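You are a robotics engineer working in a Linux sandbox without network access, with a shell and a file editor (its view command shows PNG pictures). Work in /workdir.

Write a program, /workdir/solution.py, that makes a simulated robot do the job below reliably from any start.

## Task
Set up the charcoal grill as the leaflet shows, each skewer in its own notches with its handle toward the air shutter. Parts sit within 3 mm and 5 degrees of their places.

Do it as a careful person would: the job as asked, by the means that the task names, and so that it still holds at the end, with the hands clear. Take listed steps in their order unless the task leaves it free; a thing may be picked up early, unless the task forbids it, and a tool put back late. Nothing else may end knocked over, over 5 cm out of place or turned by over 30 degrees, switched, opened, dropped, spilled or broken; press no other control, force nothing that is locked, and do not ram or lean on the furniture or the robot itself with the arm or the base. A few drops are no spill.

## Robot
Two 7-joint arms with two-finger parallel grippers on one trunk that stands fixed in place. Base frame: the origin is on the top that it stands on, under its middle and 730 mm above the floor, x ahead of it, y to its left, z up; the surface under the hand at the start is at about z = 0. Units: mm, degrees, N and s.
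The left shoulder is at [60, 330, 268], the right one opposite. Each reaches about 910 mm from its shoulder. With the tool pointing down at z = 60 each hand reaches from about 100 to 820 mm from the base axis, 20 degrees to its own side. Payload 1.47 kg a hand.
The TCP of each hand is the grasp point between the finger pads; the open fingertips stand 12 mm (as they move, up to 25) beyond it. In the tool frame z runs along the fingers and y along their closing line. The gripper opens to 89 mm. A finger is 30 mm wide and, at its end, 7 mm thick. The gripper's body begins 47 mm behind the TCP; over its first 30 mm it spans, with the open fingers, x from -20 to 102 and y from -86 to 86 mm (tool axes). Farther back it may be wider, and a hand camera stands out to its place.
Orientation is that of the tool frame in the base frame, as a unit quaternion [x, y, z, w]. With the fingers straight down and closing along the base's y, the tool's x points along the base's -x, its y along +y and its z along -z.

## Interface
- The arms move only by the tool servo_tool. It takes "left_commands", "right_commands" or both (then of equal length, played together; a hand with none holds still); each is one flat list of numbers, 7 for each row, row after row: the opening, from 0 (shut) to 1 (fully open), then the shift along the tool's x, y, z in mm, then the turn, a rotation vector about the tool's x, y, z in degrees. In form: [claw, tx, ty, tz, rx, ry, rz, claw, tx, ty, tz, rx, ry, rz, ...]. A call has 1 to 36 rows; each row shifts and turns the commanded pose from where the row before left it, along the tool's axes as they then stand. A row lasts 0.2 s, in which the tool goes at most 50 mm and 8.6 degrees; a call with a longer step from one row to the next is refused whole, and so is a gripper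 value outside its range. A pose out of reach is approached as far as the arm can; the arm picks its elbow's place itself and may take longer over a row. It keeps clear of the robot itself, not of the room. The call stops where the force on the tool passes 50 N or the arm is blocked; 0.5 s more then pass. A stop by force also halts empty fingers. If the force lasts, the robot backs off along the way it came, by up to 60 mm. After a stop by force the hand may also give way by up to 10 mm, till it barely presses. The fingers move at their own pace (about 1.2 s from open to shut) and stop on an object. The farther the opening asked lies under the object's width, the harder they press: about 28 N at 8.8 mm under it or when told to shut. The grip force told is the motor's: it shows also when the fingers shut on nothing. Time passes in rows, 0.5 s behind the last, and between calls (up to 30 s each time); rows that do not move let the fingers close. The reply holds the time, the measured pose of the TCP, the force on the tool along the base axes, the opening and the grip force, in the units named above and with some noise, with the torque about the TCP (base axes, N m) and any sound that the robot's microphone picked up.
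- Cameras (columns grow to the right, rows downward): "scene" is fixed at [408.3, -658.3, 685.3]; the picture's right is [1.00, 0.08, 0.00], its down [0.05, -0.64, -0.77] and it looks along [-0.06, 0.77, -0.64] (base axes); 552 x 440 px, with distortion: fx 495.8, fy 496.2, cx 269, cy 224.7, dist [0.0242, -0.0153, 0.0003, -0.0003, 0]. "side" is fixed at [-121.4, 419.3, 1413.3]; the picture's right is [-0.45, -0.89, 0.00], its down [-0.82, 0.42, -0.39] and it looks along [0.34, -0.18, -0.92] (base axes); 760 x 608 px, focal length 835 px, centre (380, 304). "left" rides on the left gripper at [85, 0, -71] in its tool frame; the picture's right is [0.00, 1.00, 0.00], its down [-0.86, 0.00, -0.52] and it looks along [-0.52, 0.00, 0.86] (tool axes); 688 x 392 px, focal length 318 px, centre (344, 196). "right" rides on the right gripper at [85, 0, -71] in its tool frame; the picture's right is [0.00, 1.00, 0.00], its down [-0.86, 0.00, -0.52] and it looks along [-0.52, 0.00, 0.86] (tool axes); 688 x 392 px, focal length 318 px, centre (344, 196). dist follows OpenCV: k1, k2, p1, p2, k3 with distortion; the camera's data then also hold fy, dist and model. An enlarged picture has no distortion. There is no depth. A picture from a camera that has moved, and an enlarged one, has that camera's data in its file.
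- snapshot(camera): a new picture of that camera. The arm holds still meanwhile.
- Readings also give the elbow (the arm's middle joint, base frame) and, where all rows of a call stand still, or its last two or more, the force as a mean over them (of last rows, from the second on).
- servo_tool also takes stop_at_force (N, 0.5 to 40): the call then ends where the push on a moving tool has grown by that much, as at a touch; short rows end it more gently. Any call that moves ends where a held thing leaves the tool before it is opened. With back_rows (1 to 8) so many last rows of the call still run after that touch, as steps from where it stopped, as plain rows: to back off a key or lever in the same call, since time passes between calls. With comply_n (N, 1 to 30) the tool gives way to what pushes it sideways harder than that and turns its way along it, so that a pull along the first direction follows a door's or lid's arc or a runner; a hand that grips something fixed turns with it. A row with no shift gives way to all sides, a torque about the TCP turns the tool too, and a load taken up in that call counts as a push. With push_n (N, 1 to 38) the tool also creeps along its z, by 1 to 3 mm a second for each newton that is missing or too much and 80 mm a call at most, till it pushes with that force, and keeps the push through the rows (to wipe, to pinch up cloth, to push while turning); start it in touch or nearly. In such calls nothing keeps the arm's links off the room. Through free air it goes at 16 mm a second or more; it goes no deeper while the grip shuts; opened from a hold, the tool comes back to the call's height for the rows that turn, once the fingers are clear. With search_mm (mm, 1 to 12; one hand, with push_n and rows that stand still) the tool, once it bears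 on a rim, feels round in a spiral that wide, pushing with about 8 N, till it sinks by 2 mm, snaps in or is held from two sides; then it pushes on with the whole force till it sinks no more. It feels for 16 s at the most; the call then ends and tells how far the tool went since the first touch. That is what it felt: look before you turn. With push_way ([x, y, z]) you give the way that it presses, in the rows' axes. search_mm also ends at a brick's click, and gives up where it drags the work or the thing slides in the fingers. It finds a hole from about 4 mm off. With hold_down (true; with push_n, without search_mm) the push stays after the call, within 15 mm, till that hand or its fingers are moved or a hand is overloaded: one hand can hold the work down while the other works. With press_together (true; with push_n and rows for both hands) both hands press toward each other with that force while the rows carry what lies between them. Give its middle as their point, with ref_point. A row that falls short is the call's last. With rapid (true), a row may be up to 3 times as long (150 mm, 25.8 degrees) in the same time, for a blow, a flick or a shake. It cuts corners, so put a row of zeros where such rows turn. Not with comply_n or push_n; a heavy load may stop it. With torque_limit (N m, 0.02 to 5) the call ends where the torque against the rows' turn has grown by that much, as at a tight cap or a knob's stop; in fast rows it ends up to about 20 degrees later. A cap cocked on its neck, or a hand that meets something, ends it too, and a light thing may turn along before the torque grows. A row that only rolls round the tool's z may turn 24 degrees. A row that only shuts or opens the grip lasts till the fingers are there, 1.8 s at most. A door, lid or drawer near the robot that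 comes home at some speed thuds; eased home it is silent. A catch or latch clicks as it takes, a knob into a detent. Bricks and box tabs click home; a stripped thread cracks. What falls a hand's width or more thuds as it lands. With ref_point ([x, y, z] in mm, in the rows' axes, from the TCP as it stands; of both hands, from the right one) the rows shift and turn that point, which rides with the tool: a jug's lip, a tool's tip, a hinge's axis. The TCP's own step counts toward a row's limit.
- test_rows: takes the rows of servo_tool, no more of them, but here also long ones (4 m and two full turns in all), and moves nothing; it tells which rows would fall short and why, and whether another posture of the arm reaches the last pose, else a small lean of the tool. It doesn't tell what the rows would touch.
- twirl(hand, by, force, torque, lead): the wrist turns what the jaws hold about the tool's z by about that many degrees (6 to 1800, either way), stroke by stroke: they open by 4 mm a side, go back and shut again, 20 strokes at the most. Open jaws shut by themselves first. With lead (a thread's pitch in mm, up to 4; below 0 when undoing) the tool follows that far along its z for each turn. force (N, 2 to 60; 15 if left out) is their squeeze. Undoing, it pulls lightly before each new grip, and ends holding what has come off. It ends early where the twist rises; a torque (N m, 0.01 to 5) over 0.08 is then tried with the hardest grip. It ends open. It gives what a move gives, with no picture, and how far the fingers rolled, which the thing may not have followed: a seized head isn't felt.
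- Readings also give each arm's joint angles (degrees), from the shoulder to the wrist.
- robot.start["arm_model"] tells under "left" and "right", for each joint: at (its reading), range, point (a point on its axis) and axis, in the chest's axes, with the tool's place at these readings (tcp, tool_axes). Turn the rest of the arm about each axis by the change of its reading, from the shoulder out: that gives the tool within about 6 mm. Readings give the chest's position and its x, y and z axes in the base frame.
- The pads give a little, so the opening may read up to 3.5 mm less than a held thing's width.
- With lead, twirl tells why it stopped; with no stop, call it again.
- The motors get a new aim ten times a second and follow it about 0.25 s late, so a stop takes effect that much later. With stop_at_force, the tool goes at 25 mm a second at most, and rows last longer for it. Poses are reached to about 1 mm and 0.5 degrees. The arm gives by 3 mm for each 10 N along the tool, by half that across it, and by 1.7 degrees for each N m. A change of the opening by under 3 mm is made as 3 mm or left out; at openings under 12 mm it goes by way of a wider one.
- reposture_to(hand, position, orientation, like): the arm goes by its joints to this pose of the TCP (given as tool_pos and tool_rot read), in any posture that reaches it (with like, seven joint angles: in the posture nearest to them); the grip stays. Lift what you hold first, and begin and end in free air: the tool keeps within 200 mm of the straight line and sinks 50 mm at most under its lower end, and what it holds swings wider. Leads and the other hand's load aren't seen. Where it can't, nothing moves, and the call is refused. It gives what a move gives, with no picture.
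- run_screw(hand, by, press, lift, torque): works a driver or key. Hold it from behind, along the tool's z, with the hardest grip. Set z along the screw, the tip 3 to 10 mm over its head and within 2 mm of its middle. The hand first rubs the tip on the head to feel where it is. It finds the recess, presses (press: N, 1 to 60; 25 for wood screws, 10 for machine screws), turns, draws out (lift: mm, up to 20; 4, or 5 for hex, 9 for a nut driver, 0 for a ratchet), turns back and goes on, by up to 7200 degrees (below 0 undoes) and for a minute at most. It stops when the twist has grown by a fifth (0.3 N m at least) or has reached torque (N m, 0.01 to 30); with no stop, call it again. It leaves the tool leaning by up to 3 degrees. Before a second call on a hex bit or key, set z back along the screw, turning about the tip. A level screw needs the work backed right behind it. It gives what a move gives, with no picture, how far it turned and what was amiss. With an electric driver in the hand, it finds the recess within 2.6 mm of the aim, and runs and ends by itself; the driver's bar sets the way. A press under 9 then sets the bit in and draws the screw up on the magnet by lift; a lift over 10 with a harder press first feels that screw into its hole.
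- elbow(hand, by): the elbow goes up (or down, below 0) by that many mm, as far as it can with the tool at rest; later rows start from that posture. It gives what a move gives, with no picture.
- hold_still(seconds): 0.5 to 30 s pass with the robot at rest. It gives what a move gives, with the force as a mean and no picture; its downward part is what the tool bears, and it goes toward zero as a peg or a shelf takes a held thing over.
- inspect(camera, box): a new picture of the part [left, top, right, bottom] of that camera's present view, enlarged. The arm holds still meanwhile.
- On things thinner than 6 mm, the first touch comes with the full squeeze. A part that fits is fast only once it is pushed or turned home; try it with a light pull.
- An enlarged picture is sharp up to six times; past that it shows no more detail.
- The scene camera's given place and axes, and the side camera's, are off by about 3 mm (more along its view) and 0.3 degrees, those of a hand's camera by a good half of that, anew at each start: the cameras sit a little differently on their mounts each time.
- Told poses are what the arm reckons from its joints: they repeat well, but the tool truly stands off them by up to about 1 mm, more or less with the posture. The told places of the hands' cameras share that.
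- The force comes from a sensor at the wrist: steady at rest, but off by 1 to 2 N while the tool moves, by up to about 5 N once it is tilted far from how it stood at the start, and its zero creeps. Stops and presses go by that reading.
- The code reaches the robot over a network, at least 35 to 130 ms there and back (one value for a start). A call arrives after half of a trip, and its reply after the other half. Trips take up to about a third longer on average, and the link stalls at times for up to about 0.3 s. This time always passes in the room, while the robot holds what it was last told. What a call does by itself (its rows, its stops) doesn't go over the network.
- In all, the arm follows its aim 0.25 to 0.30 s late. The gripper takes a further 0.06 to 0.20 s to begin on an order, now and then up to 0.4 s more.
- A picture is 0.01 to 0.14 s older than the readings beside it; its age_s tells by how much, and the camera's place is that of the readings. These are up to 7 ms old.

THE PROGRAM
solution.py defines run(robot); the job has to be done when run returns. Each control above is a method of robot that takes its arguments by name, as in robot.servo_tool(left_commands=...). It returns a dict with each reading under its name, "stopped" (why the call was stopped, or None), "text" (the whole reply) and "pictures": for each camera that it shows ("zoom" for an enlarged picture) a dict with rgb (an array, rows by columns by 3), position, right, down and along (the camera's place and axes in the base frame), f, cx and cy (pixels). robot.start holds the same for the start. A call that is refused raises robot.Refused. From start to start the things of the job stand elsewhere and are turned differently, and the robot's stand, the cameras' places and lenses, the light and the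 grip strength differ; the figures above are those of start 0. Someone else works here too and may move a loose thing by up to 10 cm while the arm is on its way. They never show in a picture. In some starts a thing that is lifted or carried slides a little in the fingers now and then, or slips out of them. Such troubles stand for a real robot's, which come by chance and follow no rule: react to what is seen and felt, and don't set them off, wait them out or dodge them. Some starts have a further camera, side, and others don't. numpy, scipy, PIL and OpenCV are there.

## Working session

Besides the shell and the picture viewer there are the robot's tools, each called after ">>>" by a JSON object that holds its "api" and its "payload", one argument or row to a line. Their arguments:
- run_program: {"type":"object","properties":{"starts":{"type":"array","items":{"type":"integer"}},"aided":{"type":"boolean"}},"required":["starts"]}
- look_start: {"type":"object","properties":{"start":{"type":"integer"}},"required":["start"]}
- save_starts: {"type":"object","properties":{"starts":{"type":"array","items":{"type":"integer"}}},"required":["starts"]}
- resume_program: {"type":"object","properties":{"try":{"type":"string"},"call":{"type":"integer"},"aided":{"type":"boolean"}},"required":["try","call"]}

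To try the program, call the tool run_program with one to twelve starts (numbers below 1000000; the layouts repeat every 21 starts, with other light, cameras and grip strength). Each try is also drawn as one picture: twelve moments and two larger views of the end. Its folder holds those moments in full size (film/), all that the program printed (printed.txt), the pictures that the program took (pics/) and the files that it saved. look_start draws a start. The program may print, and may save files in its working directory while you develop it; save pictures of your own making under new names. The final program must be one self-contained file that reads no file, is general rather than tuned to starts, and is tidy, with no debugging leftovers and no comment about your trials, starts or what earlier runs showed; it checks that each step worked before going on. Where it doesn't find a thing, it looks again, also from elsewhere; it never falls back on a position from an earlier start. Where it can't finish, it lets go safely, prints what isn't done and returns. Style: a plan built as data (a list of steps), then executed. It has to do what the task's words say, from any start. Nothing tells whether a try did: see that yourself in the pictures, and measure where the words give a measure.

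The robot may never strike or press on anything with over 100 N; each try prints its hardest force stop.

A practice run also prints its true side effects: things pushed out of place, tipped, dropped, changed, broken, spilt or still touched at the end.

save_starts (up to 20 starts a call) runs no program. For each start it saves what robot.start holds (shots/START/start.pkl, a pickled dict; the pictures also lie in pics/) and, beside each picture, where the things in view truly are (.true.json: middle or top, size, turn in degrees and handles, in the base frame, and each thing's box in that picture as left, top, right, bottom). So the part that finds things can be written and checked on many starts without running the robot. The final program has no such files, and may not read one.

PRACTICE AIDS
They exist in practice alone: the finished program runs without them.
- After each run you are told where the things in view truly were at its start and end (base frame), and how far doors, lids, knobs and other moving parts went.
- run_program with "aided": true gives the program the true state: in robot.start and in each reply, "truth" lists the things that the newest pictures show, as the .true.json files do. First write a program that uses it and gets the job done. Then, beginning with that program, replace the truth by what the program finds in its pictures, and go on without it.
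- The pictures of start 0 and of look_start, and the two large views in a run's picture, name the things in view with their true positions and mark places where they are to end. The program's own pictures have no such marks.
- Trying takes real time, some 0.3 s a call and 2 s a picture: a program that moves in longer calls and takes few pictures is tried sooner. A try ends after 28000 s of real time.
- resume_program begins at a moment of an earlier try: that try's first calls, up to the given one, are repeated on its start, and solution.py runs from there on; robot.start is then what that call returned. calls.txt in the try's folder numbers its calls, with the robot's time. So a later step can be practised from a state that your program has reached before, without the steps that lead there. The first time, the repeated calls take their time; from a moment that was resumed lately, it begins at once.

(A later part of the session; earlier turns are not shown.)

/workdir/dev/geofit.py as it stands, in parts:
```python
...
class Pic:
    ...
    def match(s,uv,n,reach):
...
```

```bash
cd /workdir; cat > /tmp/g.py <<'E'
import glob,re,sys
for f in sorted(glob.glob('runs/*/log.txt')):
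    if int(f.split('/')[1][:3])<16: continue
    name='';row=''
    for l in open(f):
        m=re.search(r'choose (.*?) (left|right) (\d+)',l)
        if m: name=m.group(1); row=f.split('/')[1]+' '+name[:4]+' '+m.group(2)[0]+m.group(3)
        if not re.match(sys.argv[1],name): continue
        m=re.search(r'\] (at grasp|in hand|entry|lowered|felt|PLACED)[^\[]*\[(.*?)\]',l)
        if m:
            v=[float(x) for x in m.group(2).split()]; k=m.group(1)
            if len(v)==6 and k in('at grasp','in hand'): v=[v[0],v[2],v[4]]
            row+=f" {k[:2]}("+','.join(f'{x:.1f}' for x in v[:3])+')'
            if k=='PLACED': print(row); name=''
E
python3 /tmp/g.py 'rail|notch'; python3 /tmp/g.py 'chick|pepp|meat'
```

```text
016_start0 rail l0 at(-0.1,1.1,-0.4) in(0.4,0.3,-0.3) in(0.4,0.3,-0.3) in(0.4,0.2,-0.1) en(0.3,-0.2,-0.6) lo(0.4,-0.2,-0.4) PL(1.0,0.2,0.3)
016_start0 rail l5 at(-0.1,0.9,0.2) in(0.4,0.1,-0.4) in(0.4,0.1,-0.4) in(0.4,0.0,-0.3) en(-0.1,-0.1,0.2) lo(0.2,0.3,-0.5) PL(0.2,-1.0,0.3)
016_start12 rail l5 at(-0.1,-0.4,-0.0) in(0.1,-0.0,0.0) in(0.2,-0.1,-0.2) in(0.2,-0.1,-0.1) en(0.4,0.1,-0.1) lo(0.4,0.0,5.2) lo(0.1,-0.5,1.0) PL(-0.4,-0.1,-0.1)
016_start12 rail l5 at(-0.1,-0.0,-0.1) in(-0.1,0.1,0.3) in(-0.1,0.2,0.0) in(-0.1,0.1,0.1) en(1.0,-0.6,0.2) lo(-0.1,0.1,9.0) lo(0.9,0.4,0.8) PL(0.1,0.4,0.7)
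016_start16 rail l5 at(-0.3,0.4,-0.0) in(0.1,0.2,0.6) in(0.1,0.3,0.6) in(0.1,0.3,0.6) en(0.2,-0.4,-0.1) lo(-0.5,-0.1,4.3) lo(-0.7,-0.2,3.5) fe(-2.4,-0.2,-1.4) PL(-0.1,-0.0,0.1)
030_start12 rail l5 at(0.3,-0.5,-0.0) in(0.1,-0.1,-0.3) in(0.1,-0.1,-0.2) in(0.2,-0.2,-0.2) en(0.4,-0.5,-0.2) lo(0.5,-0.4,9.0) lo(1.0,-0.2,9.0) fe(1.2,0.1,1.3) PL(0.1,-0.1,-0.1)
030_start12 rail l5 at(0.3,-0.4,0.1) in(0.3,0.1,-0.1) in(0.2,0.2,-0.5) in(0.3,-0.0,0.1) en(-0.2,-0.1,0.9) lo(0.1,-0.2,10.9) lo(0.2,0.0,1.2) PL(0.1,0.1,0.6)
030_start9 rail l0 at(-0.1,1.0,0.1) in(-0.1,0.2,-0.2) in(-0.0,0.0,0.2) in(-0.1,0.1,0.2) en(-0.0,-0.1,0.1) lo(-0.2,0.1,-0.8) PL(-0.4,-0.3,-0.2)
032_start100 rail r7 at(-0.1,0.6,0.4) in(0.1,0.3,0.4) in(0.1,0.3,0.4) in(0.1,0.3,0.4) en(0.0,0.5,0.5) lo(-0.0,0.3,9.3) lo(0.1,-0.0,8.9) fe(-1.9,-0.3,-0.2) PL(0.1,-0.3,0.1)
032_start100 rail r0 at(-0.2,0.6,-0.1) in(0.1,0.2,0.2) in(0.0,0.3,0.1) in(0.0,0.3,0.2) en(0.1,-0.2,0.1) lo(0.3,-0.5,8.8) lo(0.3,-0.5,8.2) fe(1.5,-0.1,0.4) PL(0.5,-0.2,0.2)
032_start101 rail l0 at(0.4,-0.0,-0.2) in(-0.5,0.5,0.6) in(-0.5,0.4,1.1) in(-0.6,0.5,1.0) en(-0.1,0.7,-0.0) lo(-0.7,-0.5,2.7) lo(0.3,-0.4,3.2) fe(2.4,-0.3,-2.7) PL(-0.2,0.3,0.4)
032_start101 rail l5 at(-0.5,0.9,-0.3) in(-0.5,0.6,1.5) in(-0.3,0.3,0.7) in(-0.3,0.4,0.6) en(-0.1,-0.1,-0.1) lo(0.1,-0.1,1.0) PL(2.1,-1.4,2.6)
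032_start103 rail l5 at(0.1,0.2,0.1) in(-0.0,0.2,0.3) in(1.1,-0.1,-1.2) in(0.4,-0.3,-0.8) en(-0.1,0.3,-0.3) lo(-0.2,0.5,12.2) lo(-0.6,0.5,11.7) fe(-2.3,-0.2,-0.5) PL(0.4,-0.5,-0.5)
032_start103 rail l5 at(-0.0,0.5,-0.3) in(-0.1,0.1,0.1) in(-1.1,-0.1,0.2) in(-1.1,-0.2,0.3) en(0.2,0.4,-0.2) lo(0.3,0.3,0.9) PL(-0.1,-0.6,0.4)
016_start0 chic l4 at(0.2,-0.1,-0.1) in(0.7,0.3,-0.7) in(0.7,0.3,-0.7) in(0.7,0.3,-0.6) in(0.6,0.3,-0.4) en(0.0,-0.2,-0.3) lo(0.2,0.6,0.9) PL(0.1,0.3,-0.3)
016_start0 pepp r2 at(-0.1,-0.8,0.0) in(-0.0,0.0,0.1) in(0.1,0.0,0.1) in(-0.1,0.1,0.1) in(-0.2,0.2,0.1) in(-0.1,0.2,0.1) en(-0.3,-0.1,0.6) lo(0.4,0.1,1.2) PL(0.2,-0.3,-0.2)
016_start0 meat r50 at(-0.3,-0.5,0.3) in(-0.9,-0.6,0.3) in(-1.3,-0.6,0.8) in(-1.5,-0.7,1.1) en(-0.1,-0.2,0.5) lo(-0.8,0.2,0.6) PL(-0.4,-1.9,0.2)
016_start12 chic l2 at(-0.1,0.6,-0.2) in(0.1,-0.0,0.0) in(0.0,0.0,0.1) in(-0.0,-0.0,0.1) en(0.1,-0.2,-0.5) lo(-0.2,0.6,0.1) PL(0.3,1.1,-0.1)
016_start12 pepp l0 at(-0.1,1.1,0.2) in(0.6,0.3,-0.6) in(0.7,0.5,-0.8) in(0.5,0.6,-0.8) en(0.4,0.3,-0.2) lo(-0.1,0.6,0.6) PL(1.2,0.7,-0.7)
030_start12 chic r2 at(-0.8,-0.6,-0.1) in(-0.6,-0.2,0.7) in(-0.7,-0.1,0.8) in(-0.7,-0.1,0.8) en(-0.4,0.1,-0.3) lo(-0.6,0.4,0.1) PL(-0.2,1.4,-0.7)
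030_start12 pepp l0 at(-0.1,-0.4,0.1) in(-0.1,-0.0,0.1) in(-0.1,-0.1,0.3) in(-0.1,-0.1,0.3) en(0.3,0.4,0.6) lo(-0.6,0.4,0.4) PL(0.1,1.5,0.3)
032_start100 chic r0 at(-0.7,0.6,0.0) in(0.5,0.5,-0.6) in(0.3,0.3,-0.4) in(0.4,0.1,-0.3) en(0.3,0.1,-0.2) lo(0.1,0.4,-0.9) PL(1.0,-0.1,-1.0)
032_start100 pepp r0 at(-1.3,0.0,-0.2) in(-0.7,0.5,-0.7) in(-0.7,0.6,-0.7) in(-0.8,0.2,-0.3) en(-0.1,-0.1,0.2) lo(-0.5,0.2,-0.6) PL(0.1,0.9,-0.4)
032_start100 meat r50 at(-0.3,0.6,-0.1) in(0.6,0.7,0.3) in(0.5,0.9,0.4) in(0.6,0.9,0.2) en(-0.1,-0.6,0.1) lo(-0.5,0.5,-1.6) PL(-0.3,0.6,-1.3)
032_start101 chic l0 at(0.7,-0.1,0.1) in(0.8,0.6,-0.7) in(0.8,0.6,-0.7) in(0.8,0.6,-0.7) en(-0.8,0.1,-0.1) lo(0.3,0.7,9.6) lo(-0.1,-0.5,2.0) PL(0.3,-0.3,1.2)
032_start101 pepp l0 at(-0.1,-0.8,-0.1) in(-0.2,0.1,-0.0) in(-0.1,0.0,0.0) in(-0.4,-0.0,0.1) en(0.3,-0.0,-0.5) lo(0.4,-0.2,6.0) lo(0.2,-0.2,5.5) in(-0.1,0.0,0.0) in(-0.2,-0.1,0.2) en(-0.0,-0.3,-0.1) lo(-0.3,-0.0,0.7) PL(0.4,-0.5,-0.4)
032_start101 meat l50 at(-0.0,0.0,-0.4) in(0.6,0.5,0.1) in(0.8,0.6,-0.1) in(0.8,0.6,-0.1) en(-0.2,0.4,-0.0) lo(0.3,0.7,-0.7) PL(0.5,0.9,-2.2)
032_start103 chic r2 at(-0.2,-0.2,0.1) in(-0.2,-0.1,0.3) in(-0.2,-0.2,0.4) in(-0.2,-0.2,0.3) en(-0.2,-0.7,-0.0) lo(-0.6,0.1,0.2) PL(-0.5,0.1,0.9)
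032_start103 pepp l0 at(0.7,1.1,0.1) in(1.7,0.9,-1.2) in(1.7,0.8,-1.0) in(1.6,0.7,-0.9) en(-0.3,0.6,-0.8) lo(0.6,-0.2,0.1) PL(-0.3,0.5,0.5)
032_start103 meat r0 at(-0.1,0.0,-0.3) in(-0.1,0.1,0.1) in(-1.0,-0.9,0.3) in(-1.0,-0.9,0.3) en(0.4,-0.2,0.1) lo(0.5,0.6,-0.5) PL(-0.4,0.3,-0.8)
```

```bash
cd /workdir; rm -rf /tmp/src_ctx3; cp -r src /tmp/src_ctx3; cat src/b_shapes.py
```

```text
# ---------------------------------------------------------------- shapes

# Brightness, red over green and green over blue, as logarithms relative to the table: mean and spread.
COLOURS = {
    'table': ((0.0, 0.0, 0.0), (0.5, 0.04, 0.04)),
    'clay': ((-0.2, 0.16, 0.28), (0.9, 0.06, 0.11)),
    'umber': ((-1.2, 0.19, 0.2), (0.6, 0.09, 0.13)),
    'wood': ((-0.25, 0.39, 0.43), (0.6, 0.08, 0.1)),
    'white': ((0.55, 0.06, 0.06), (0.3, 0.05, 0.06)),
    'steel': ((0.0, 0.07, 0.09), (0.8, 0.04, 0.05)),
    'polished': ((0.35, 0.04, 0.04), (0.7, 0.05, 0.08)),
    'iron': ((-1.3, 0.02, -0.01), (0.6, 0.1, 0.1)),
    'coal': ((-0.95, 0.04, 0.0), (0.45, 0.06, 0.07)),
    'rubber': ((-1.0, 0.06, 0.07), (0.5, 0.1, 0.1)),
    'bamboo': ((0.3, 0.15, 0.28), (0.5, 0.07, 0.12)),
    'chicken': ((-0.25, 0.5, 0.66), (0.6, 0.1, 0.16)),
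    'leek': ((0.35, 0.0, 0.31), (0.5, 0.06, 0.1)),
    'pepper': ((-0.55, -0.5, 0.86), (0.8, 0.16, 0.3)),
    'meat': ((-0.8, 0.52, 0.39), (0.6, 0.1, 0.13)),
}
PALETTE = np.array(list(COLOURS.values()), np.float32)
STEEL, GLINT = list(COLOURS).index('steel'), np.array([(0.6, 0.01, -0.02), (0.25, 0.03, 0.035)], np.float32)
ROUND = 2.5     # an edge with a larger radius shows only as a silhouette


def likeness(colours, kind):
    """How well colours match the palette's entry, from 0 to 1. Steel may also glint."""
    def mismatch(entry):
        return (((colours - entry[..., 0, :]) / entry[..., 1, :]) ** 2).sum(-1)

    least = mismatch(PALETTE[kind])
    if np.any(kind == STEEL):
        least = np.where(kind == STEEL, np.minimum(least, mismatch(GLINT)), least)
    return 1 / (1 + least / 4) ** 2


def edge(start, end, normals, radius=0.0, spacing=3.0):
    """Samples along an edge between two faces: centre of its rounding, direction, both normals, radius."""
    length = norm(end - start)
    count = max(1, int(length / spacing)) if length > 2 else 0
    inset = radius * (normals[0] + normals[1]) / (1 + normals[0] @ normals[1])
    rows = np.tile(np.r_[start - inset, unit(end - start), normals[0], normals[1], radius], (count, 1))
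    rows[:, :3] += (np.arange(count)[:, None] + 0.5) / max(count, 1) * (end - start)
    return rows


def prism(corners, y, radius=0.0):
    """The edges of a polygon in the x-z plane (corners anticlockwise) drawn out over the range y."""
    corners = np.array([(x, 0, z) for x, z in corners], float)
    ends = np.array([(0, y[0], 0), (0, y[1], 0)], float)
    sides = unit(np.roll(corners, -1, 0) - corners)
    normals = np.cross((0, 1, 0), sides)
    rows = []
    for i, corner in enumerate(corners):
        if normals[i - 1] @ sides[i] < 0:
            rows.append(edge(corner + ends[0], corner + ends[1], (normals[i - 1], normals[i]), radius))
        for end, way in zip(ends, (-1, 1)):
            rows.append(edge(corner + end, corners[(i + 1) % len(corners)] + end, (normals[i], np.array([0, way, 0])), radius))
    return np.vstack(rows)


def box_edges(b):
    """The edges of a box; a well-rounded one is given by its outline from above."""
    (x0, y0, z0), (x1, y1, z1) = b[:3] - b[3:6], b[:3] + b[3:6]
    if b[6] < ROUND:
        return prism([(x0, z0), (x1, z0), (x1, z1), (x0, z1)], (y0, y1), b[6])
    turns, up = np.radians(np.arange(5, 360, 10)), np.array([0, 0, 1])
    out = np.c_[np.cos(turns), np.sin(turns), 0 * turns]
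    return np.c_[b[:3] + np.sign(out) * (b[3:6] - b[6]), np.cross(up, out), unit(0.2 * out + up), unit(0.2 * out - up),
                 np.full(len(out), b[6])]


class Shape:
    """A rigid thing made of pieces: a colour, its boxes and, where those are too coarse, its true edges."""

    def __init__(self, *pieces, bulk=()):
        kinds = [list(COLOURS).index(piece[0]) for piece in pieces]
        self.boxes = np.array([b for piece in pieces for b in piece[1]] + list(bulk))
        self.cores = self.boxes - 0.43 * self.boxes[:, 6:] * [0, 0, 0, 1, 1, 1, 0]
        self.points = surface_points(self.cores, 12)
        owners = np.repeat(kinds, [len(piece[1]) for piece in pieces])
        inner = self.cores[:len(owners)] - [0, 0, 0, 1.2, 1.2, 1.2, 0]
        faces = surface_points(inner, 2 + np.ptp(self.points, axis=0).max() / 50)
        self.faces = np.random.default_rng(0).permutation(faces)[:300]
        self.face_colours = owners[np.argmin([distance_to(b[None], self.faces) for b in inner], 0)]
        edges = [np.vstack(given or [self.without_seams(box_edges(b)) for b in solid]) for _, solid, *given in pieces]
        self.edges, self.colours = np.vstack(edges), np.repeat(kinds, [len(e) for e in edges])
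        low, size = self.edges[:, :3].min(0), np.ptp(self.edges[:, :3], axis=0) + 1e-6
        flat = ((self.edges[:, :3] - low) / size - 0.5)[:, np.argsort(size)[1:]]
        crosswise = np.abs(self.edges[:, 3 + size.argmax()]) < 0.8
        self.sectors = np.rint(np.arctan2(*flat.T) / np.pi * 4).astype(int) % 8 + 8 * crosswise + 16 * self.colours

    def without_seams(self, edges):
        """Leaves out the edges that lie inside the thing or where two of its boxes join flush."""
        centres, _, n1, n2, radius = np.split(edges, [3, 6, 9, 12], 1)
        a, b, c = (distance_to(self.boxes, centres + (radius + 0.6) * way) < 0 for way in (n1 - n2, n2 - n1, n1 + n2))
        return edges[(radius[:, 0] > ROUND) | ~((a ^ b) & ~c | a & b)]

    def facing(self, eye):
        """Which of the face samples the eye sees."""
        return ~hidden_by(self.cores, self.faces + 2.5 * unit(eye - self.faces), eye)

    def outline(self, eye):
        """Each edge sample as the eye sees it: its point, the way out of the body, and whether it shows."""
        centres, along, n1, n2, radius = np.split(self.edges, [3, 6, 9, 12], 1)
        sight = eye - centres
        f1, f2 = (sight * n1).sum(1) > 0, (sight * n2).sum(1) > 0
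        side = unit(np.cross(along, sight))
        side *= np.sign((side * (n1 + n2)).sum(1, keepdims=True))
        out = np.where((f1 ^ f2)[:, None], side, unit(n1 + n2))
        points = centres + radius * out
        shows = (f1 ^ f2) | f1 & (radius[:, 0] < ROUND)
        shows[shows] = ~hidden_by(self.cores, points[shows] + 0.1 * out[shows], eye)
        return points, side, shows
```

```bash
cd /workdir; ls; wc -l src/*; cat src/a_geometry.py src/b_shapes.py
```

```text
dev
pics
runs
shots
solution.py
src
start0
v
  122 src/a_geometry.py
  116 src/b_shapes.py
  120 src/c_arm.py
  190 src/c_things.py
  261 src/d_search.py
  190 src/d_vision.py
  224 src/f_body.py
  157 src/g_scene.py
  394 src/h_job.py
 1774 total
import copy
import itertools
import math
from collections import Counter
from contextlib import suppress
from dataclasses import dataclass, replace
from functools import cached_property, lru_cache

import cv2
import numpy as np
from numpy.linalg import inv, norm
from scipy.spatial.transform import Rotation


# ---------------------------------------------------------------- geometry (mm, degrees; poses are 4 x 4)

def unit(v):
    v = np.asarray(v, float)
    return v / np.maximum(norm(v, axis=-1, keepdims=True), 1e-9)


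def pose(at=(0, 0, 0), x=0.0, y=0.0, z=0.0):
    """The pose at a point, turned about the fixed x, y and z axes in that order."""
    T = np.eye(4)
    T[:3, :3] = Rotation.from_euler('xyz', [x, y, z], degrees=True).as_matrix()
    T[:3, 3] = at
    return T


X, Y, Z = np.eye(3)
AS_IS, HALF_TURN = pose(), pose(z=180)


def frame(at, *axes):
    """The pose at a point whose axes are nearest to the three given ones."""
    u, _, vt = np.linalg.svd(np.column_stack(axes))
    T = np.eye(4)
    T[:3, :3], T[:3, 3] = u @ vt, at
    return T


def nudge(step):
    """The pose made of a shift and a rotation vector in degrees."""
    T = np.eye(4)
    T[:3, :3], T[:3, 3] = Rotation.from_rotvec(step[3:], degrees=True).as_matrix(), step[:3]
    return T


def offset(A, B):
    """The shift and rotation vector that lead from A to B, in A's axes."""
    D = inv(A) @ B
    return np.r_[D[:3, 3], Rotation.from_matrix(D[:3, :3]).as_rotvec(degrees=True)]


def raised(T, by):
    return pose((0, 0, by)) @ T


def apply(T, points):
    return np.asarray(points, float) @ np.swapaxes(T[..., :3, :3], -1, -2) + (T[:3, 3] if T.ndim == 2 else T[:, None, :3, 3])


def heading(v):
    return math.degrees(math.atan2(v[1], v[0]))


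def box(x, y, z, bevel=0.0):
    """A box from its three ranges; a single number is a range to both sides of zero."""
    ranges = np.array([(-r, r) if np.isscalar(r) else sorted(r) for r in (x, y, z)], float)
    return np.r_[ranges.mean(1), np.ptp(ranges, axis=1) / 2, bevel]


def mirrored(b, axes):
    """A box together with its mirror images along the named axes."""
    signs = itertools.product(*[(1, -1) if a in axes else (1,) for a in 'xyz'])
    return [np.r_[b[:3] * s, b[3:]] for s in signs]


def distance_to(boxes, points):
    """Signed distance from each point to the nearest of the boxes."""
    q = np.abs(points[..., None, :] - boxes[:, :3]) - boxes[:, 3:6]
    return (norm(np.maximum(q, 0), axis=-1) + np.minimum(q.max(-1), 0)).min(-1)


def hidden_by(boxes, points, eye, grow=0.0):
    """Which of the points the boxes hide from the eye."""
    ray = (eye - points)[:, None, :]
    ray = np.where(np.abs(ray) < 1e-6, 1e-6, ray)
    middle, half = (boxes[:, :3] - points[:, None, :]) / ray, (boxes[:, 3:6] + grow) / np.abs(ray)
    return (np.maximum((middle - half).max(-1), 0) < np.minimum((middle + half).min(-1), 1)).any(-1)


def surface_points(boxes, spacing):
    points = []
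    for b in boxes:
        grid = np.stack(np.meshgrid(*[np.linspace(-1, 1, int(2 * h / spacing) + 2) for h in b[3:6]]), -1).reshape(-1, 3)
        points.append(b[:3] + b[3:6] * grid[np.abs(grid).max(1) > 0.999])
    return np.vstack(points)


def clearance(obstacles, points, radii=0.0, enough=40.0):
    """For each row of points, how far they all stay from the obstacles, each a pose and its boxes."""
    radii = np.broadcast_to(radii, points.shape[:2])
    middles = points.mean(1)
    spans = (norm(points - middles[:, None], axis=-1) + radii).max(1)
    least = np.full(len(points), enough)
    for T, boxes in obstacles:
        low, high = (boxes[:, :3] - boxes[:, 3:6]).min(0), (boxes[:, :3] + boxes[:, 3:6]).max(0)
        bounds, back = np.r_[(low + high) / 2, (high - low) / 2][None], inv(T)
        rows = np.flatnonzero(distance_to(bounds, apply(back, middles)) - spans < least)
        if len(rows):
            local = apply(back, points[rows])
            gaps = distance_to(bounds, local) - radii[rows]
            near = gaps < least[rows, None]
            gaps[near] = distance_to(boxes, local[near]) - radii[rows][near]
            least[rows] = np.minimum(least[rows], gaps.min(1))
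    return least


def ball_gaps(points, radii, balls, sizes):
    """For each row of points, how far they all stay from the balls."""
    return ((norm(points[:, :, None] - balls, axis=-1) - sizes).min(2) - radii).min(1)


# ---------------------------------------------------------------- shapes

# Brightness, red over green and green over blue, as logarithms relative to the table: mean and spread.
COLOURS = {
    'table': ((0.0, 0.0, 0.0), (0.5, 0.04, 0.04)),
    'clay': ((-0.2, 0.16, 0.28), (0.9, 0.06, 0.11)),
    'umber': ((-1.2, 0.19, 0.2), (0.6, 0.09, 0.13)),
    'wood': ((-0.25, 0.39, 0.43), (0.6, 0.08, 0.1)),
    'white': ((0.55, 0.06, 0.06), (0.3, 0.05, 0.06)),
    'steel': ((0.0, 0.07, 0.09), (0.8, 0.04, 0.05)),
    'polished': ((0.35, 0.04, 0.04), (0.7, 0.05, 0.08)),
    'iron': ((-1.3, 0.02, -0.01), (0.6, 0.1, 0.1)),
    'coal': ((-0.95, 0.04, 0.0), (0.45, 0.06, 0.07)),
    'rubber': ((-1.0, 0.06, 0.07), (0.5, 0.1, 0.1)),
    'bamboo': ((0.3, 0.15, 0.28), (0.5, 0.07, 0.12)),
    'chicken': ((-0.25, 0.5, 0.66), (0.6, 0.1, 0.16)),
    'leek': ((0.35, 0.0, 0.31), (0.5, 0.06, 0.1)),
    'pepper': ((-0.55, -0.5, 0.86), (0.8, 0.16, 0.3)),
    'meat': ((-0.8, 0.52, 0.39), (0.6, 0.1, 0.13)),
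}
PALETTE = np.array(list(COLOURS.values()), np.float32)
STEEL, GLINT = list(COLOURS).index('steel'), np.array([(0.6, 0.01, -0.02), (0.25, 0.03, 0.035)], np.float32)
ROUND = 2.5     # an edge with a larger radius shows only as a silhouette


def likeness(colours, kind):
    """How well colours match the palette's entry, from 0 to 1. Steel may also glint."""
    def mismatch(entry):
        return (((colours - entry[..., 0, :]) / entry[..., 1, :]) ** 2).sum(-1)

    least = mismatch(PALETTE[kind])
    if np.any(kind == STEEL):
        least = np.where(kind == STEEL, np.minimum(least, mismatch(GLINT)), least)
    return 1 / (1 + least / 4) ** 2


def edge(start, end, normals, radius=0.0, spacing=3.0):
    """Samples along an edge between two faces: centre of its rounding, direction, both normals, radius."""
    length = norm(end - start)
    count = max(1, int(length / spacing)) if length > 2 else 0
    inset = radius * (normals[0] + normals[1]) / (1 + normals[0] @ normals[1])
    rows = np.tile(np.r_[start - inset, unit(end - start), normals[0], normals[1], radius], (count, 1))
    rows[:, :3] += (np.arange(count)[:, None] + 0.5) / max(count, 1) * (end - start)
    return rows


def prism(corners, y, radius=0.0):
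    """The edges of a polygon in the x-z plane (corners anticlockwise) drawn out over the range y."""
    corners = np.array([(x, 0, z) for x, z in corners], float)
    ends = np.array([(0, y[0], 0), (0, y[1], 0)], float)
    sides = unit(np.roll(corners, -1, 0) - corners)
    normals = np.cross((0, 1, 0), sides)
    rows = []
    for i, corner in enumerate(corners):
        if normals[i - 1] @ sides[i] < 0:
            rows.append(edge(corner + ends[0], corner + ends[1], (normals[i - 1], normals[i]), radius))
        for end, way in zip(ends, (-1, 1)):
            rows.append(edge(corner + end, corners[(i + 1) % len(corners)] + end, (normals[i], np.array([0, way, 0])), radius))
    return np.vstack(rows)


def box_edges(b):
    """The edges of a box; a well-rounded one is given by its outline from above."""
    (x0, y0, z0), (x1, y1, z1) = b[:3] - b[3:6], b[:3] + b[3:6]
    if b[6] < ROUND:
        return prism([(x0, z0), (x1, z0), (x1, z1), (x0, z1)], (y0, y1), b[6])
    turns, up = np.radians(np.arange(5, 360, 10)), np.array([0, 0, 1])
    out = np.c_[np.cos(turns), np.sin(turns), 0 * turns]
    return np.c_[b[:3] + np.sign(out) * (b[3:6] - b[6]), np.cross(up, out), unit(0.2 * out + up), unit(0.2 * out - up),
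                 np.full(len(out), b[6])]


class Shape:
    """A rigid thing made of pieces: a colour, its boxes and, where those are too coarse, its true edges."""

    def __init__(self, *pieces, bulk=()):
        kinds = [list(COLOURS).index(piece[0]) for piece in pieces]
        self.boxes = np.array([b for piece in pieces for b in piece[1]] + list(bulk))
        self.cores = self.boxes - 0.43 * self.boxes[:, 6:] * [0, 0, 0, 1, 1, 1, 0]
        self.points = surface_points(self.cores, 12)
        owners = np.repeat(kinds, [len(piece[1]) for piece in pieces])
        inner = self.cores[:len(owners)] - [0, 0, 0, 1.2, 1.2, 1.2, 0]
        faces = surface_points(inner, 2 + np.ptp(self.points, axis=0).max() / 50)
        self.faces = np.random.default_rng(0).permutation(faces)[:300]
        self.face_colours = owners[np.argmin([distance_to(b[None], self.faces) for b in inner], 0)]
        edges = [np.vstack(given or [self.without_seams(box_edges(b)) for b in solid]) for _, solid, *given in pieces]
        self.edges, self.colours = np.vstack(edges), np.repeat(kinds, [len(e) for e in edges])
        low, size = self.edges[:, :3].min(0), np.ptp(self.edges[:, :3], axis=0) + 1e-6
        flat = ((self.edges[:, :3] - low) / size - 0.5)[:, np.argsort(size)[1:]]
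        crosswise = np.abs(self.edges[:, 3 + size.argmax()]) < 0.8
        self.sectors = np.rint(np.arctan2(*flat.T) / np.pi * 4).astype(int) % 8 + 8 * crosswise + 16 * self.colours

    def without_seams(self, edges):
        """Leaves out the edges that lie inside the thing or where two of its boxes join flush."""
        centres, _, n1, n2, radius = np.split(edges, [3, 6, 9, 12], 1)
        a, b, c = (distance_to(self.boxes, centres + (radius + 0.6) * way) < 0 for way in (n1 - n2, n2 - n1, n1 + n2))
        return edges[(radius[:, 0] > ROUND) | ~((a ^ b) & ~c | a & b)]

    def facing(self, eye):
        """Which of the face samples the eye sees."""
        return ~hidden_by(self.cores, self.faces + 2.5 * unit(eye - self.faces), eye)

    def outline(self, eye):
        """Each edge sample as the eye sees it: its point, the way out of the body, and whether it shows."""
        centres, along, n1, n2, radius = np.split(self.edges, [3, 6, 9, 12], 1)
        sight = eye - centres
        f1, f2 = (sight * n1).sum(1) > 0, (sight * n2).sum(1) > 0
        side = unit(np.cross(along, sight))
        side *= np.sign((side * (n1 + n2)).sum(1, keepdims=True))
        out = np.where((f1 ^ f2)[:, None], side, unit(n1 + n2))
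        points = centres + radius * out
        shows = (f1 ^ f2) | f1 & (radius[:, 0] < ROUND)
        shows[shows] = ~hidden_by(self.cores, points[shows] + 0.1 * out[shows], eye)
        return points, side, shows
```

```bash
cd /workdir; cat src/c_arm.py src/c_things.py
```

```text
# ---------------------------------------------------------------- the robot's body

DOWN = pose(y=180)
CAMERA = frame([85, 0, -71], [0, 1, 0], [-.856, 0, -.517], [-.517, 0, .856])
FULL_OPENING = 88.8
FOLDED = ((-30, 130), (-50, 140), (-10, 110), (-40, 110))       # shoulder and elbow angles that hold the hand high
PARKED = ((105, 30, 55), (120, 25, 70), (105, 0, 85), (100, -25, 115), (50, -25, 115), (35, -30, 120))    # outward turn first
EFFORT = np.array([1, 1.5, 1, 1.5, 0.7, 0.7, 0.4])              # how much a degree of each joint counts
TABLE = (np.eye(4), np.array([box(2000, 2000, (-200, 0))]))
TRUNK = (np.eye(4), np.array([box((-120, 55), 55, (0, 125)), box((-300, 30), 30, (0, 1200))]))


def fingertip(opening):
    """How far the fingertips stand beyond the TCP; they swing on 55 mm links."""
    return math.sqrt(55 ** 2 - (opening / 2 - 8.9) ** 2) - 30


def finger_boxes(opening):
    half, tip = opening / 2, fingertip(opening)
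    return np.array(mirrored(box(15.5, (half, half + 7), (tip - 41, tip)), 'y')
                    + mirrored(box(12, (half, half + 14), (tip - 41, tip - 11)), 'y')
                    + mirrored(box(14, (max(half - 8, 3), half + 24), (-47, tip - 41)), 'y'))


def finger_shape():
    """The edges of the open fingers, in tool axes."""
    rows = []
    for side in (Y, -Y):
        for start, end, normals in (((15.5, 51.8, 2), (15.5, 51.8, 8), (X, side)), ((15.5, 46.8, 9.45), (15.5, 49.9, 9.45), (X, Z)),
                                    ((-11, 44.4, 9.85), (11, 44.4, 9.85), (-side, Z)), ((7, 59.1, -19), (7, 59.1, -3), (X, side)),
                                    ((-14.15, 44.4, -22), (-14.15, 44.4, 6), (-side, -X))):
            rows.append(edge(start * (X + side + Z), end * (X + side + Z), normals, spacing=0.8))
    return Shape(('rubber', [box(2, 2, 2)], *rows))


@lru_cache(None)
def hand_points(opening):
    """Points over the gripper, in tool axes, with the room that each one needs."""
    elbow = 52 + 0.4 * opening
    body = mirrored(box(7, (40, elbow), (-80, -36 - 0.28 * opening)), 'y') + [
        box(27, 53, (-100, -46)), box(38, 53, (-150, -100)), box((-58, -30), 24, (-123, -84))]
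    camera = apply(CAMERA, surface_points([box(15, 15, (-29, 0))], 15))
    fingers, rest = surface_points(finger_boxes(opening), 11), np.vstack([surface_points(body, 24), camera])
    return np.vstack([fingers, rest]), np.r_[np.zeros(len(fingers)), np.full(len(rest), 5.0)]


class Arm:
    """Kinematics of one arm, for many postures at once."""

    def __init__(self, model, chest):
        self.reading = np.array(model['at'])
        self.low, self.high = np.array(model['range']).T
        self.points, self.axes = np.array(model['point']) + chest, unit(model['axis'])
        self.tool = frame(np.array(model['tcp']) + chest, *model['tool_axes'])
        self.shoulder, self.sense = self.points[0], np.sign(self.axes[0, 2])
        self.column = (pose(self.shoulder * [1, 1, 0]), np.array([box(64, 48, (0, 330)), box(48, 64, (0, 330))]))

    def forward(self, joints):
        """The tool's poses, and a point and the direction of every joint's axis."""
        turns = np.radians(np.atleast_2d(joints) - self.reading)[..., None, None]
        T = np.tile(np.eye(4), (len(turns), 1, 1))
        points, axes = [], []
        for i, (point, axis) in enumerate(zip(self.points, self.axes)):
            K, R = np.cross(np.eye(3), axis), T[:, :3, :3].copy()
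            points.append(R @ point + T[:, :3, 3])
            axes.append(R @ axis)
            T[:, :3, :3] = R @ (np.eye(3) + np.sin(turns[:, i]) * K + (1 - np.cos(turns[:, i])) * (K @ K))
            T[:, :3, 3] = points[-1] - T[:, :3, :3] @ point
        return T @ self.tool, np.stack(points, 1), np.stack(axes, 1)

    def solve(self, goals, near=None):
        """Joint angles for the goals, with the elbow up, and the strain of each posture (inf: out of reach)."""
        goals = np.reshape(goals, (-1, 4, 4))
        if near is None:
            wrist = goals[:, :3, 3] - 247 * goals[:, :3, 2] - self.shoulder
            q = np.tile([0., -20, 0, 120, 0, 80, 0], (len(goals), 1))
            q[:, 0] = self.sense * np.degrees(np.arctan2(wrist[:, 1], wrist[:, 0]))
            D = np.swapaxes(self.forward(q)[0][:, :3, :3], 1, 2) @ goals[:, :3, :3]
            q[:, 6] = self.sense * np.degrees(np.arctan2(D[:, 1, 0] - D[:, 0, 1], D[:, 0, 0] + D[:, 1, 1]))
        else:
            q = np.array(np.broadcast_to(near, (len(goals), 7)))
        for i in range(30):
            T, points, axes = self.forward(q)
            turn = Rotation.from_matrix(goals[:, :3, :3] @ np.swapaxes(T[:, :3, :3], 1, 2)).as_rotvec()
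            error = np.hstack([goals[:, :3, 3] - T[:, :3, 3], 250 * turn])[..., None]
            Jt = np.radians(np.concatenate([np.cross(axes, T[:, None, :3, 3] - points), 250 * axes], 2))
            J = np.swapaxes(Jt, 1, 2)
            inverse = Jt @ inv(J @ Jt + 0.03 * np.eye(6))
            wish = (-q * [0, 0, 0.6, 0, 0, 0, 0] + 2 * (np.clip(q, self.low + 8, self.high - 8) - q) * [1, 1, 1, 1, 1, 1, 0])
            wish = wish[..., None] * (i < 25)
            step = (inverse @ (error - J @ wish) + wish)[..., 0]
            q += step / np.maximum(1, np.abs(step).max(1, keepdims=True) / 25)
            q[:, :6] = np.clip(q[:, :6], self.low[:6], self.high[:6])
        if near is None:
            q[:, 6] = (q[:, 6] + 180) % 360 - 180
        spare = np.minimum(q - self.low, self.high - q)
        strain = ((np.maximum([30, 20, 30, 12, 30, 30, 35] - spare, 0) / [20, 12, 20, 8, 20, 20, 20]) ** 2).sum(1)
        strain += (np.maximum(50 - q[:, 3], 0) / 15) ** 2 + (np.maximum(25 - q[:, 5], 0) / 20) ** 2
        strain += (q[:, 2] / 60) ** 2 + (q[:, 4] / 90) ** 2
        reached = (norm(error[..., 0], axis=1) < 0.5) & (spare.min(1) > 1.5) & (spare[:, 6] > 10) & (q[:, 3] > 30)
        return q, np.where(reached, strain, np.inf)

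    def link_spheres(self, joints):
        """The tool's poses, and balls that cover the arm from the upper arm to the gripper."""
        T, points, axes = self.forward(joints)
        shoulder, elbow, wrist = points[:, 1], points[:, 3], points[:, 5]
        forearm = axes[:, 4] * np.sign(((wrist - elbow) * axes[:, 4]).sum(1, keepdims=True))
        balls = [((shoulder + elbow) / 2, 100), (elbow, 110)]
        balls += [(wrist - back * forearm, radius) for back, radius in ((0, 75), (70, 80), (140, 85), (210, 75), (280, 80))]
        balls += [(T[:, :3, 3] - back * T[:, :3, 2], 52) for back in (170, 215, 260)]
        return T, np.stack([b[0] for b in balls], 1), np.array([b[1] for b in balls], float)


def view(eye, target, toward):
    """The tool's pose that looks from eye at target, with the fingers on the side of the heading toward."""
    along = unit(np.subtract(target, eye))
    right = unit(np.cross(pose(z=toward)[:3, 0], along))
    return frame(eye, right, np.cross(along, right), along) @ inv(CAMERA)


# ---------------------------------------------------------------- the things of the job

def front_panel(x0, x1, z0, z1):
    """The edges of a label or an opening on the grill's front wall."""
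    corners = np.array([(x0, -67.8, z0), (x1, -67.8, z0), (x1, -67.8, z1), (x0, -67.8, z1)])
    return np.vstack([edge(corners[i - 1], corners[i], (-Y, out)) for i, out in enumerate((-X, -Z, X, Z))])


def grill_shape():
    walls = mirrored(box(135, (49.4, 67.5), (14, 112.2), 1.5), 'y') + mirrored(box((116.8, 135), 52, (14, 112.2), 1.5), 'x')
    ledges = mirrored(box((102.7, 119), 52, (35, 66), 1.5), 'x')
    brackets = [b for x, y in (((108, 126), (51, 55.1)), ((108, 126), (62, 66.1)), ((126, 131.5), (51, 66.1)))
                for b in mirrored(box(x, y, (112.2, 122.6), 1), 'xy')]
    guides = mirrored(box((23.8, 37.1), (-76.2, -72.5), (14, 62), 1), 'x') + mirrored(box((32.8, 37.1), (-72.5, -67.5), (14, 62), 1), 'x')
    return Shape(('clay', walls + ledges + [box(119, 52, (14, 35))]), ('umber', [box(150, (-90, 82), (3, 14), 1.5)]),
                 ('steel', brackets + guides), ('iron', [], front_panel(-21, 21, 37.8, 59.2)),
                 ('white', [], front_panel(58, 118, 41.3, 92.3), front_panel(-118, -58, 41.3, 92.3)))


def grate_shape():
    slits = [edge(np.array([x + 2.6 * side, y0, 6]), np.array([x + 2.6 * side, y1, 6]), (Z, -side * X), spacing=15)
             for x in np.linspace(-106.8, 106.8, 20) for side in (1, -1) for y0, y1 in ((-40, -22), (-10, 10), (22, 40))
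             if abs(x) > 10]
    return Shape(('iron', [box(114.8, 47.4, (0, 6), 0.8), box(7, 8, (6, 32), 1)] + mirrored(box(109, (16, 20), (6, 11), 0.8), 'y')),
                 ('iron', [], *slits))


def rail_shape():
    notch = ((6.4, 24), (2.6, 20), (2.6, 16), (-2.6, 16), (-2.6, 20), (-6.4, 24))
    corners = [(-125, 0), (125, 0), (125, 24), *((at + x, z) for at in (65, 0, -65) for x, z in notch), (-125, 24)]
    teeth = mirrored(box((5, 60), 3, (16, 24), 0.4), 'x') + mirrored(box((70, 125), 3, (16, 24), 0.4), 'x')
    return Shape(('steel', teeth + [box(125, 3, (0, 16), 0.4)], prism(corners, (-3, 3), 0.4)))


def charcoal_shape():
    turns = np.radians(np.arange(22.5, 360, 45))
    return Shape(('coal', [box(13, 42, 13, 9)], prism(14.07 * np.c_[np.cos(turns), np.sin(turns)], (-42.2, 42.2), 3)),
                 bulk=[box(8, 40.5, 8)])


def skewer_shape(food, middles, radius, half_length, *between):
    pieces = [box(radius, (y - half_length, y + half_length), radius, min(radius, half_length) - 0.3) for y in middles]
    return Shape((food, pieces), ('bamboo', [box(1.7, (-100, 72), 1.7, 0.6)]), *between, bulk=[box(6, 40, 6)])


def leaflet_shape():
    """The leaflet's board; only its lower part is looked for."""
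    foot, rise = 210 * X, 180 * Y
    edges = edge(-foot, foot, (Z, -Y)), edge(foot, foot + rise, (Z, X)), edge(-foot, rise - foot, (Z, -X))
    return Shape(('white', [box(210, (0, 180), (-3, 0))], *edges), bulk=[box(209.5, (30, 300), (-58, -0.5))])


def slotted_shape(length, height, floor, lands):
    width = lands[-1][1]
    return Shape(('wood', [box(length, y, (floor, height), 0.8) for y in lands] + [box(length, width, (0, floor), 0.8)]),
                 bulk=[box(length - 1, width - 1, (-30, 1))])


@dataclass(eq=False)
class Grasp:
    tool: np.ndarray                # the tool's pose in the thing's frame
    width: float                    # of the thing between the fingers
    cost: float
    shut: float = 0.0               # the opening that is asked to hold it
    successors: tuple = ()          # the grasps by which the other hand has to take it over

    @property
    def opening(self):
        return self.width + 11


def grasps(tips, closings, width, cost=0.0, rolls=(0,), tilts=(0, 15, -15, 30, -30), **more):
    """Grasps from above with the fingertips at a point, tilted about the closing line without reaching deeper."""
    return [Grasp(frame(tips + 14 * math.sin(math.radians(abs(tilt))) * Z, np.cross(Z, closing), closing, -Z)
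                  @ pose(x=roll, y=tilt) @ pose(-fingertip(width) * Z), width, cost + (tilt / 25) ** 2, **more)
            for closing in closings for roll in rolls for tilt in tilts]


def when_lying(rest, holds):
    """Grasps that were laid out over a thing lying as rest, in the thing's own frame."""
    return [replace(grasp, tool=inv(rest) @ grasp.tool) for grasp in holds]


@dataclass(eq=False)
class Kind:
    shape: Shape
    rests: tuple = (AS_IS,)         # how it may lie on a flat surface
    twins: tuple = (AS_IS,)         # poses in which it looks and works the same
    wobble: tuple = (0.1, 0.1)      # likely tilt about x and y of that surface, degrees
    levels: tuple = ()              # heights at which other things may lie on it
    grasps: tuple = ()
    spills: tuple = ()              # how else it may lie after a fall
    play: float = 2.0               # how far it is likely to turn between the fingers, degrees

    @property
    def sides(self):
        return self.rests[:1] + self.spills

    @property
    def tall(self):
        return np.ptp(self.shape.points, axis=0).min() > 45

    @property
    def radius(self):
        return norm(self.shape.points, axis=1).max()


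@dataclass(eq=False)
class Thing:
    name: str
    kind: Kind
    pose: np.ndarray                # where it was last seen
    seated: bool = False            # it has been put into the grill
    fallen: bool = False            # it may lie on any side, and on anything

    @property
    def middle(self):
        return apply(self.pose, self.kind.shape.faces.mean(0))


def solids(things):
    """The things as obstacles and screens."""
    return [(thing.pose, thing.kind.shape.cores) for thing in things]


def skewer_kind(shape, holds):
    return Kind(shape, tuple(pose((0, 0, 13), x=tilt) for tilt in (0, 10, -10)), wobble=(3, 0.01), grasps=holds)


def stick_grasps():
    """A firm skewer is held by its bare stick: best by the handle, with the camera over the food."""
    holds = grasps((0, -82, -6), [X], 3.4) + grasps((0, -92, -6), [X], 3.4, 2)
    for y in (-85, -66, 64):
        holds += grasps((0, y, -6), [X, -X], 3.4, ASIDE) + grasps((0, y, -4), [X, -X], 3.4, ASIDE + 2, (25, -25))
    return holds


def soft_grasps():
    """Soft meat is crushed wherever the skewer is pinched hard, so two balls are held with about 1 N."""
    return [g for y in (-15, 15) for z, cost, rolls in ((-7, 0, [0]), (-6, ASIDE, [12, -12]), (-3, ASIDE + 2, [22, -22]))
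            for g in grasps((0, y, z), [X, -X], 25, cost, rolls, shut=23)]


def shutter_kind():
    """The shutter is held by its side edges: best from behind and so high up that its foot can enter the guides.

    One that lies on its back is taken by its knob and passed to the other hand."""
    knob_down, knob_up = pose((0, 44, 1.4), x=72.8), pose((0, -46, 1.5), x=-90)
    behind = tuple(Grasp(frame(corner, -Y, -X, -Z) @ pose(y=lean) @ pose((15.5, 0, -fingertip(64))), 64, ((lean - 44) / 7) ** 2)
                   for lean, corner in ((42, (0, -3, 68)), (50, (0, -5.5, 66)), (58, (0, -9, 65))))
    holds = [*behind, *when_lying(knob_up, grasps((0, 35, 12), [X, -X], 14, tilts=(0,), successors=behind)),
             *when_lying(knob_up, grasps((0, 35, 10), [X, -X, Y, -Y], 14, ASIDE))]
    for y, z, cost, rolls in ((-36, 10, 0, [0]), (-15, 5, 0, [0]), (5, 3.5, 0, [0]), (22, 3, 2, [0]), (-25, 11, 3, [10, -10])):
        holds += when_lying(knob_down, grasps((0, y, z), [X, -X], 64, ASIDE + cost, rolls))
    return Kind(Shape(('polished', [box(32, 1.5, (0, 92), 0.4)]), ('meat', [box(7, (-24.5, -1.5), (74, 88), 1.5)])),
                (knob_down,), wobble=(1, 1), grasps=holds, spills=(knob_up,), play=0.5)


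def rail_kind():
    """A rail is held by its faces. One that lies flat is taken by its edges and passed to the other hand."""
    flat = pose((0, -12, 3), x=-90)
    holds = [g for x in (0, 30, -30) for g in grasps((x, 0, 12), [Y, -Y], 6, abs(x) / 20)]
    for z, cost in ((1.3, 0), (2.5, 6), (3.7, 12)):
        for way in (1, -1):
            successors = tuple(grasps((-45 * way, 0, 10), [way * Y], 6, tilts=(0, -15)))
            holds += when_lying(flat, grasps((42 * way, 0, z), [-way * Y], 24, cost, tilts=(0,), successors=successors))
        for x in (0, 30, -30, 85, -85):
            holds += when_lying(flat, grasps((x, 0, z), [Y, -Y], 24, ASIDE + cost + abs(x) / 10, tilts=(0,)))
    return Kind(rail_shape(), twins=BOTH_WAYS, wobble=(0.5, 0.2), grasps=holds, spills=(flat,))


ASIDE = 20      # the cost of a grasp that serves only to lay a thing out in the open
BOTH_WAYS = (AS_IS, HALF_TURN)
GRILL = Kind(grill_shape())
LEAFLET = Kind(leaflet_shape(), (pose((0, 0, 5), x=60),))
HOLDER = Kind(slotted_shape(125, 17, 8, ((-45, -27.6), (-20.4, 20.4), (27.6, 45))), twins=BOTH_WAYS, levels=(8.5,))
STAND = Kind(slotted_shape(40, 40, 10, ((-35, -2.3), (2.3, 35))), twins=BOTH_WAYS)
PLATE = Kind(Shape(('white', [box(105, 70, (0, 9), 2)]), bulk=[box(102, 67, (-30, 1))]), twins=BOTH_WAYS, levels=(8.5,))
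SHUTTER = shutter_kind()
GRATE = Kind(grate_shape(), twins=BOTH_WAYS, wobble=(0.5, 0.3),
             grasps=grasps((0, 0, 13), [X, -X], 14) + grasps((0, 0, 15), [Y, -Y], 16, cost=0.5))
CHARCOAL = Kind(charcoal_shape(), (pose((0, 0, 13)),), BOTH_WAYS, (1, 0.01),
                grasps=grasps((0, 0, -5), [X, -X], 26) + grasps((0, 0, -3), [X, -X], 27, ASIDE, (15, -15, 25, -25)))
RAIL = rail_kind()
LEEK = ('leek', mirrored(box(11, (10.5, 24.5), 7, 6.5), 'y'), np.zeros((0, 13)))
CHICKEN = skewer_kind(skewer_shape('chicken', (-35.2, 0, 35.2), 13.1, 10.6, LEEK), stick_grasps())
PEPPER = skewer_kind(skewer_shape('pepper', (-33.8, -11.3, 11.3, 33.8), 13, 11.5), stick_grasps())
MEATBALL = skewer_kind(skewer_shape('meat', (-30.2, 0, 30.2), 12.3, 14.2), soft_grasps())
```

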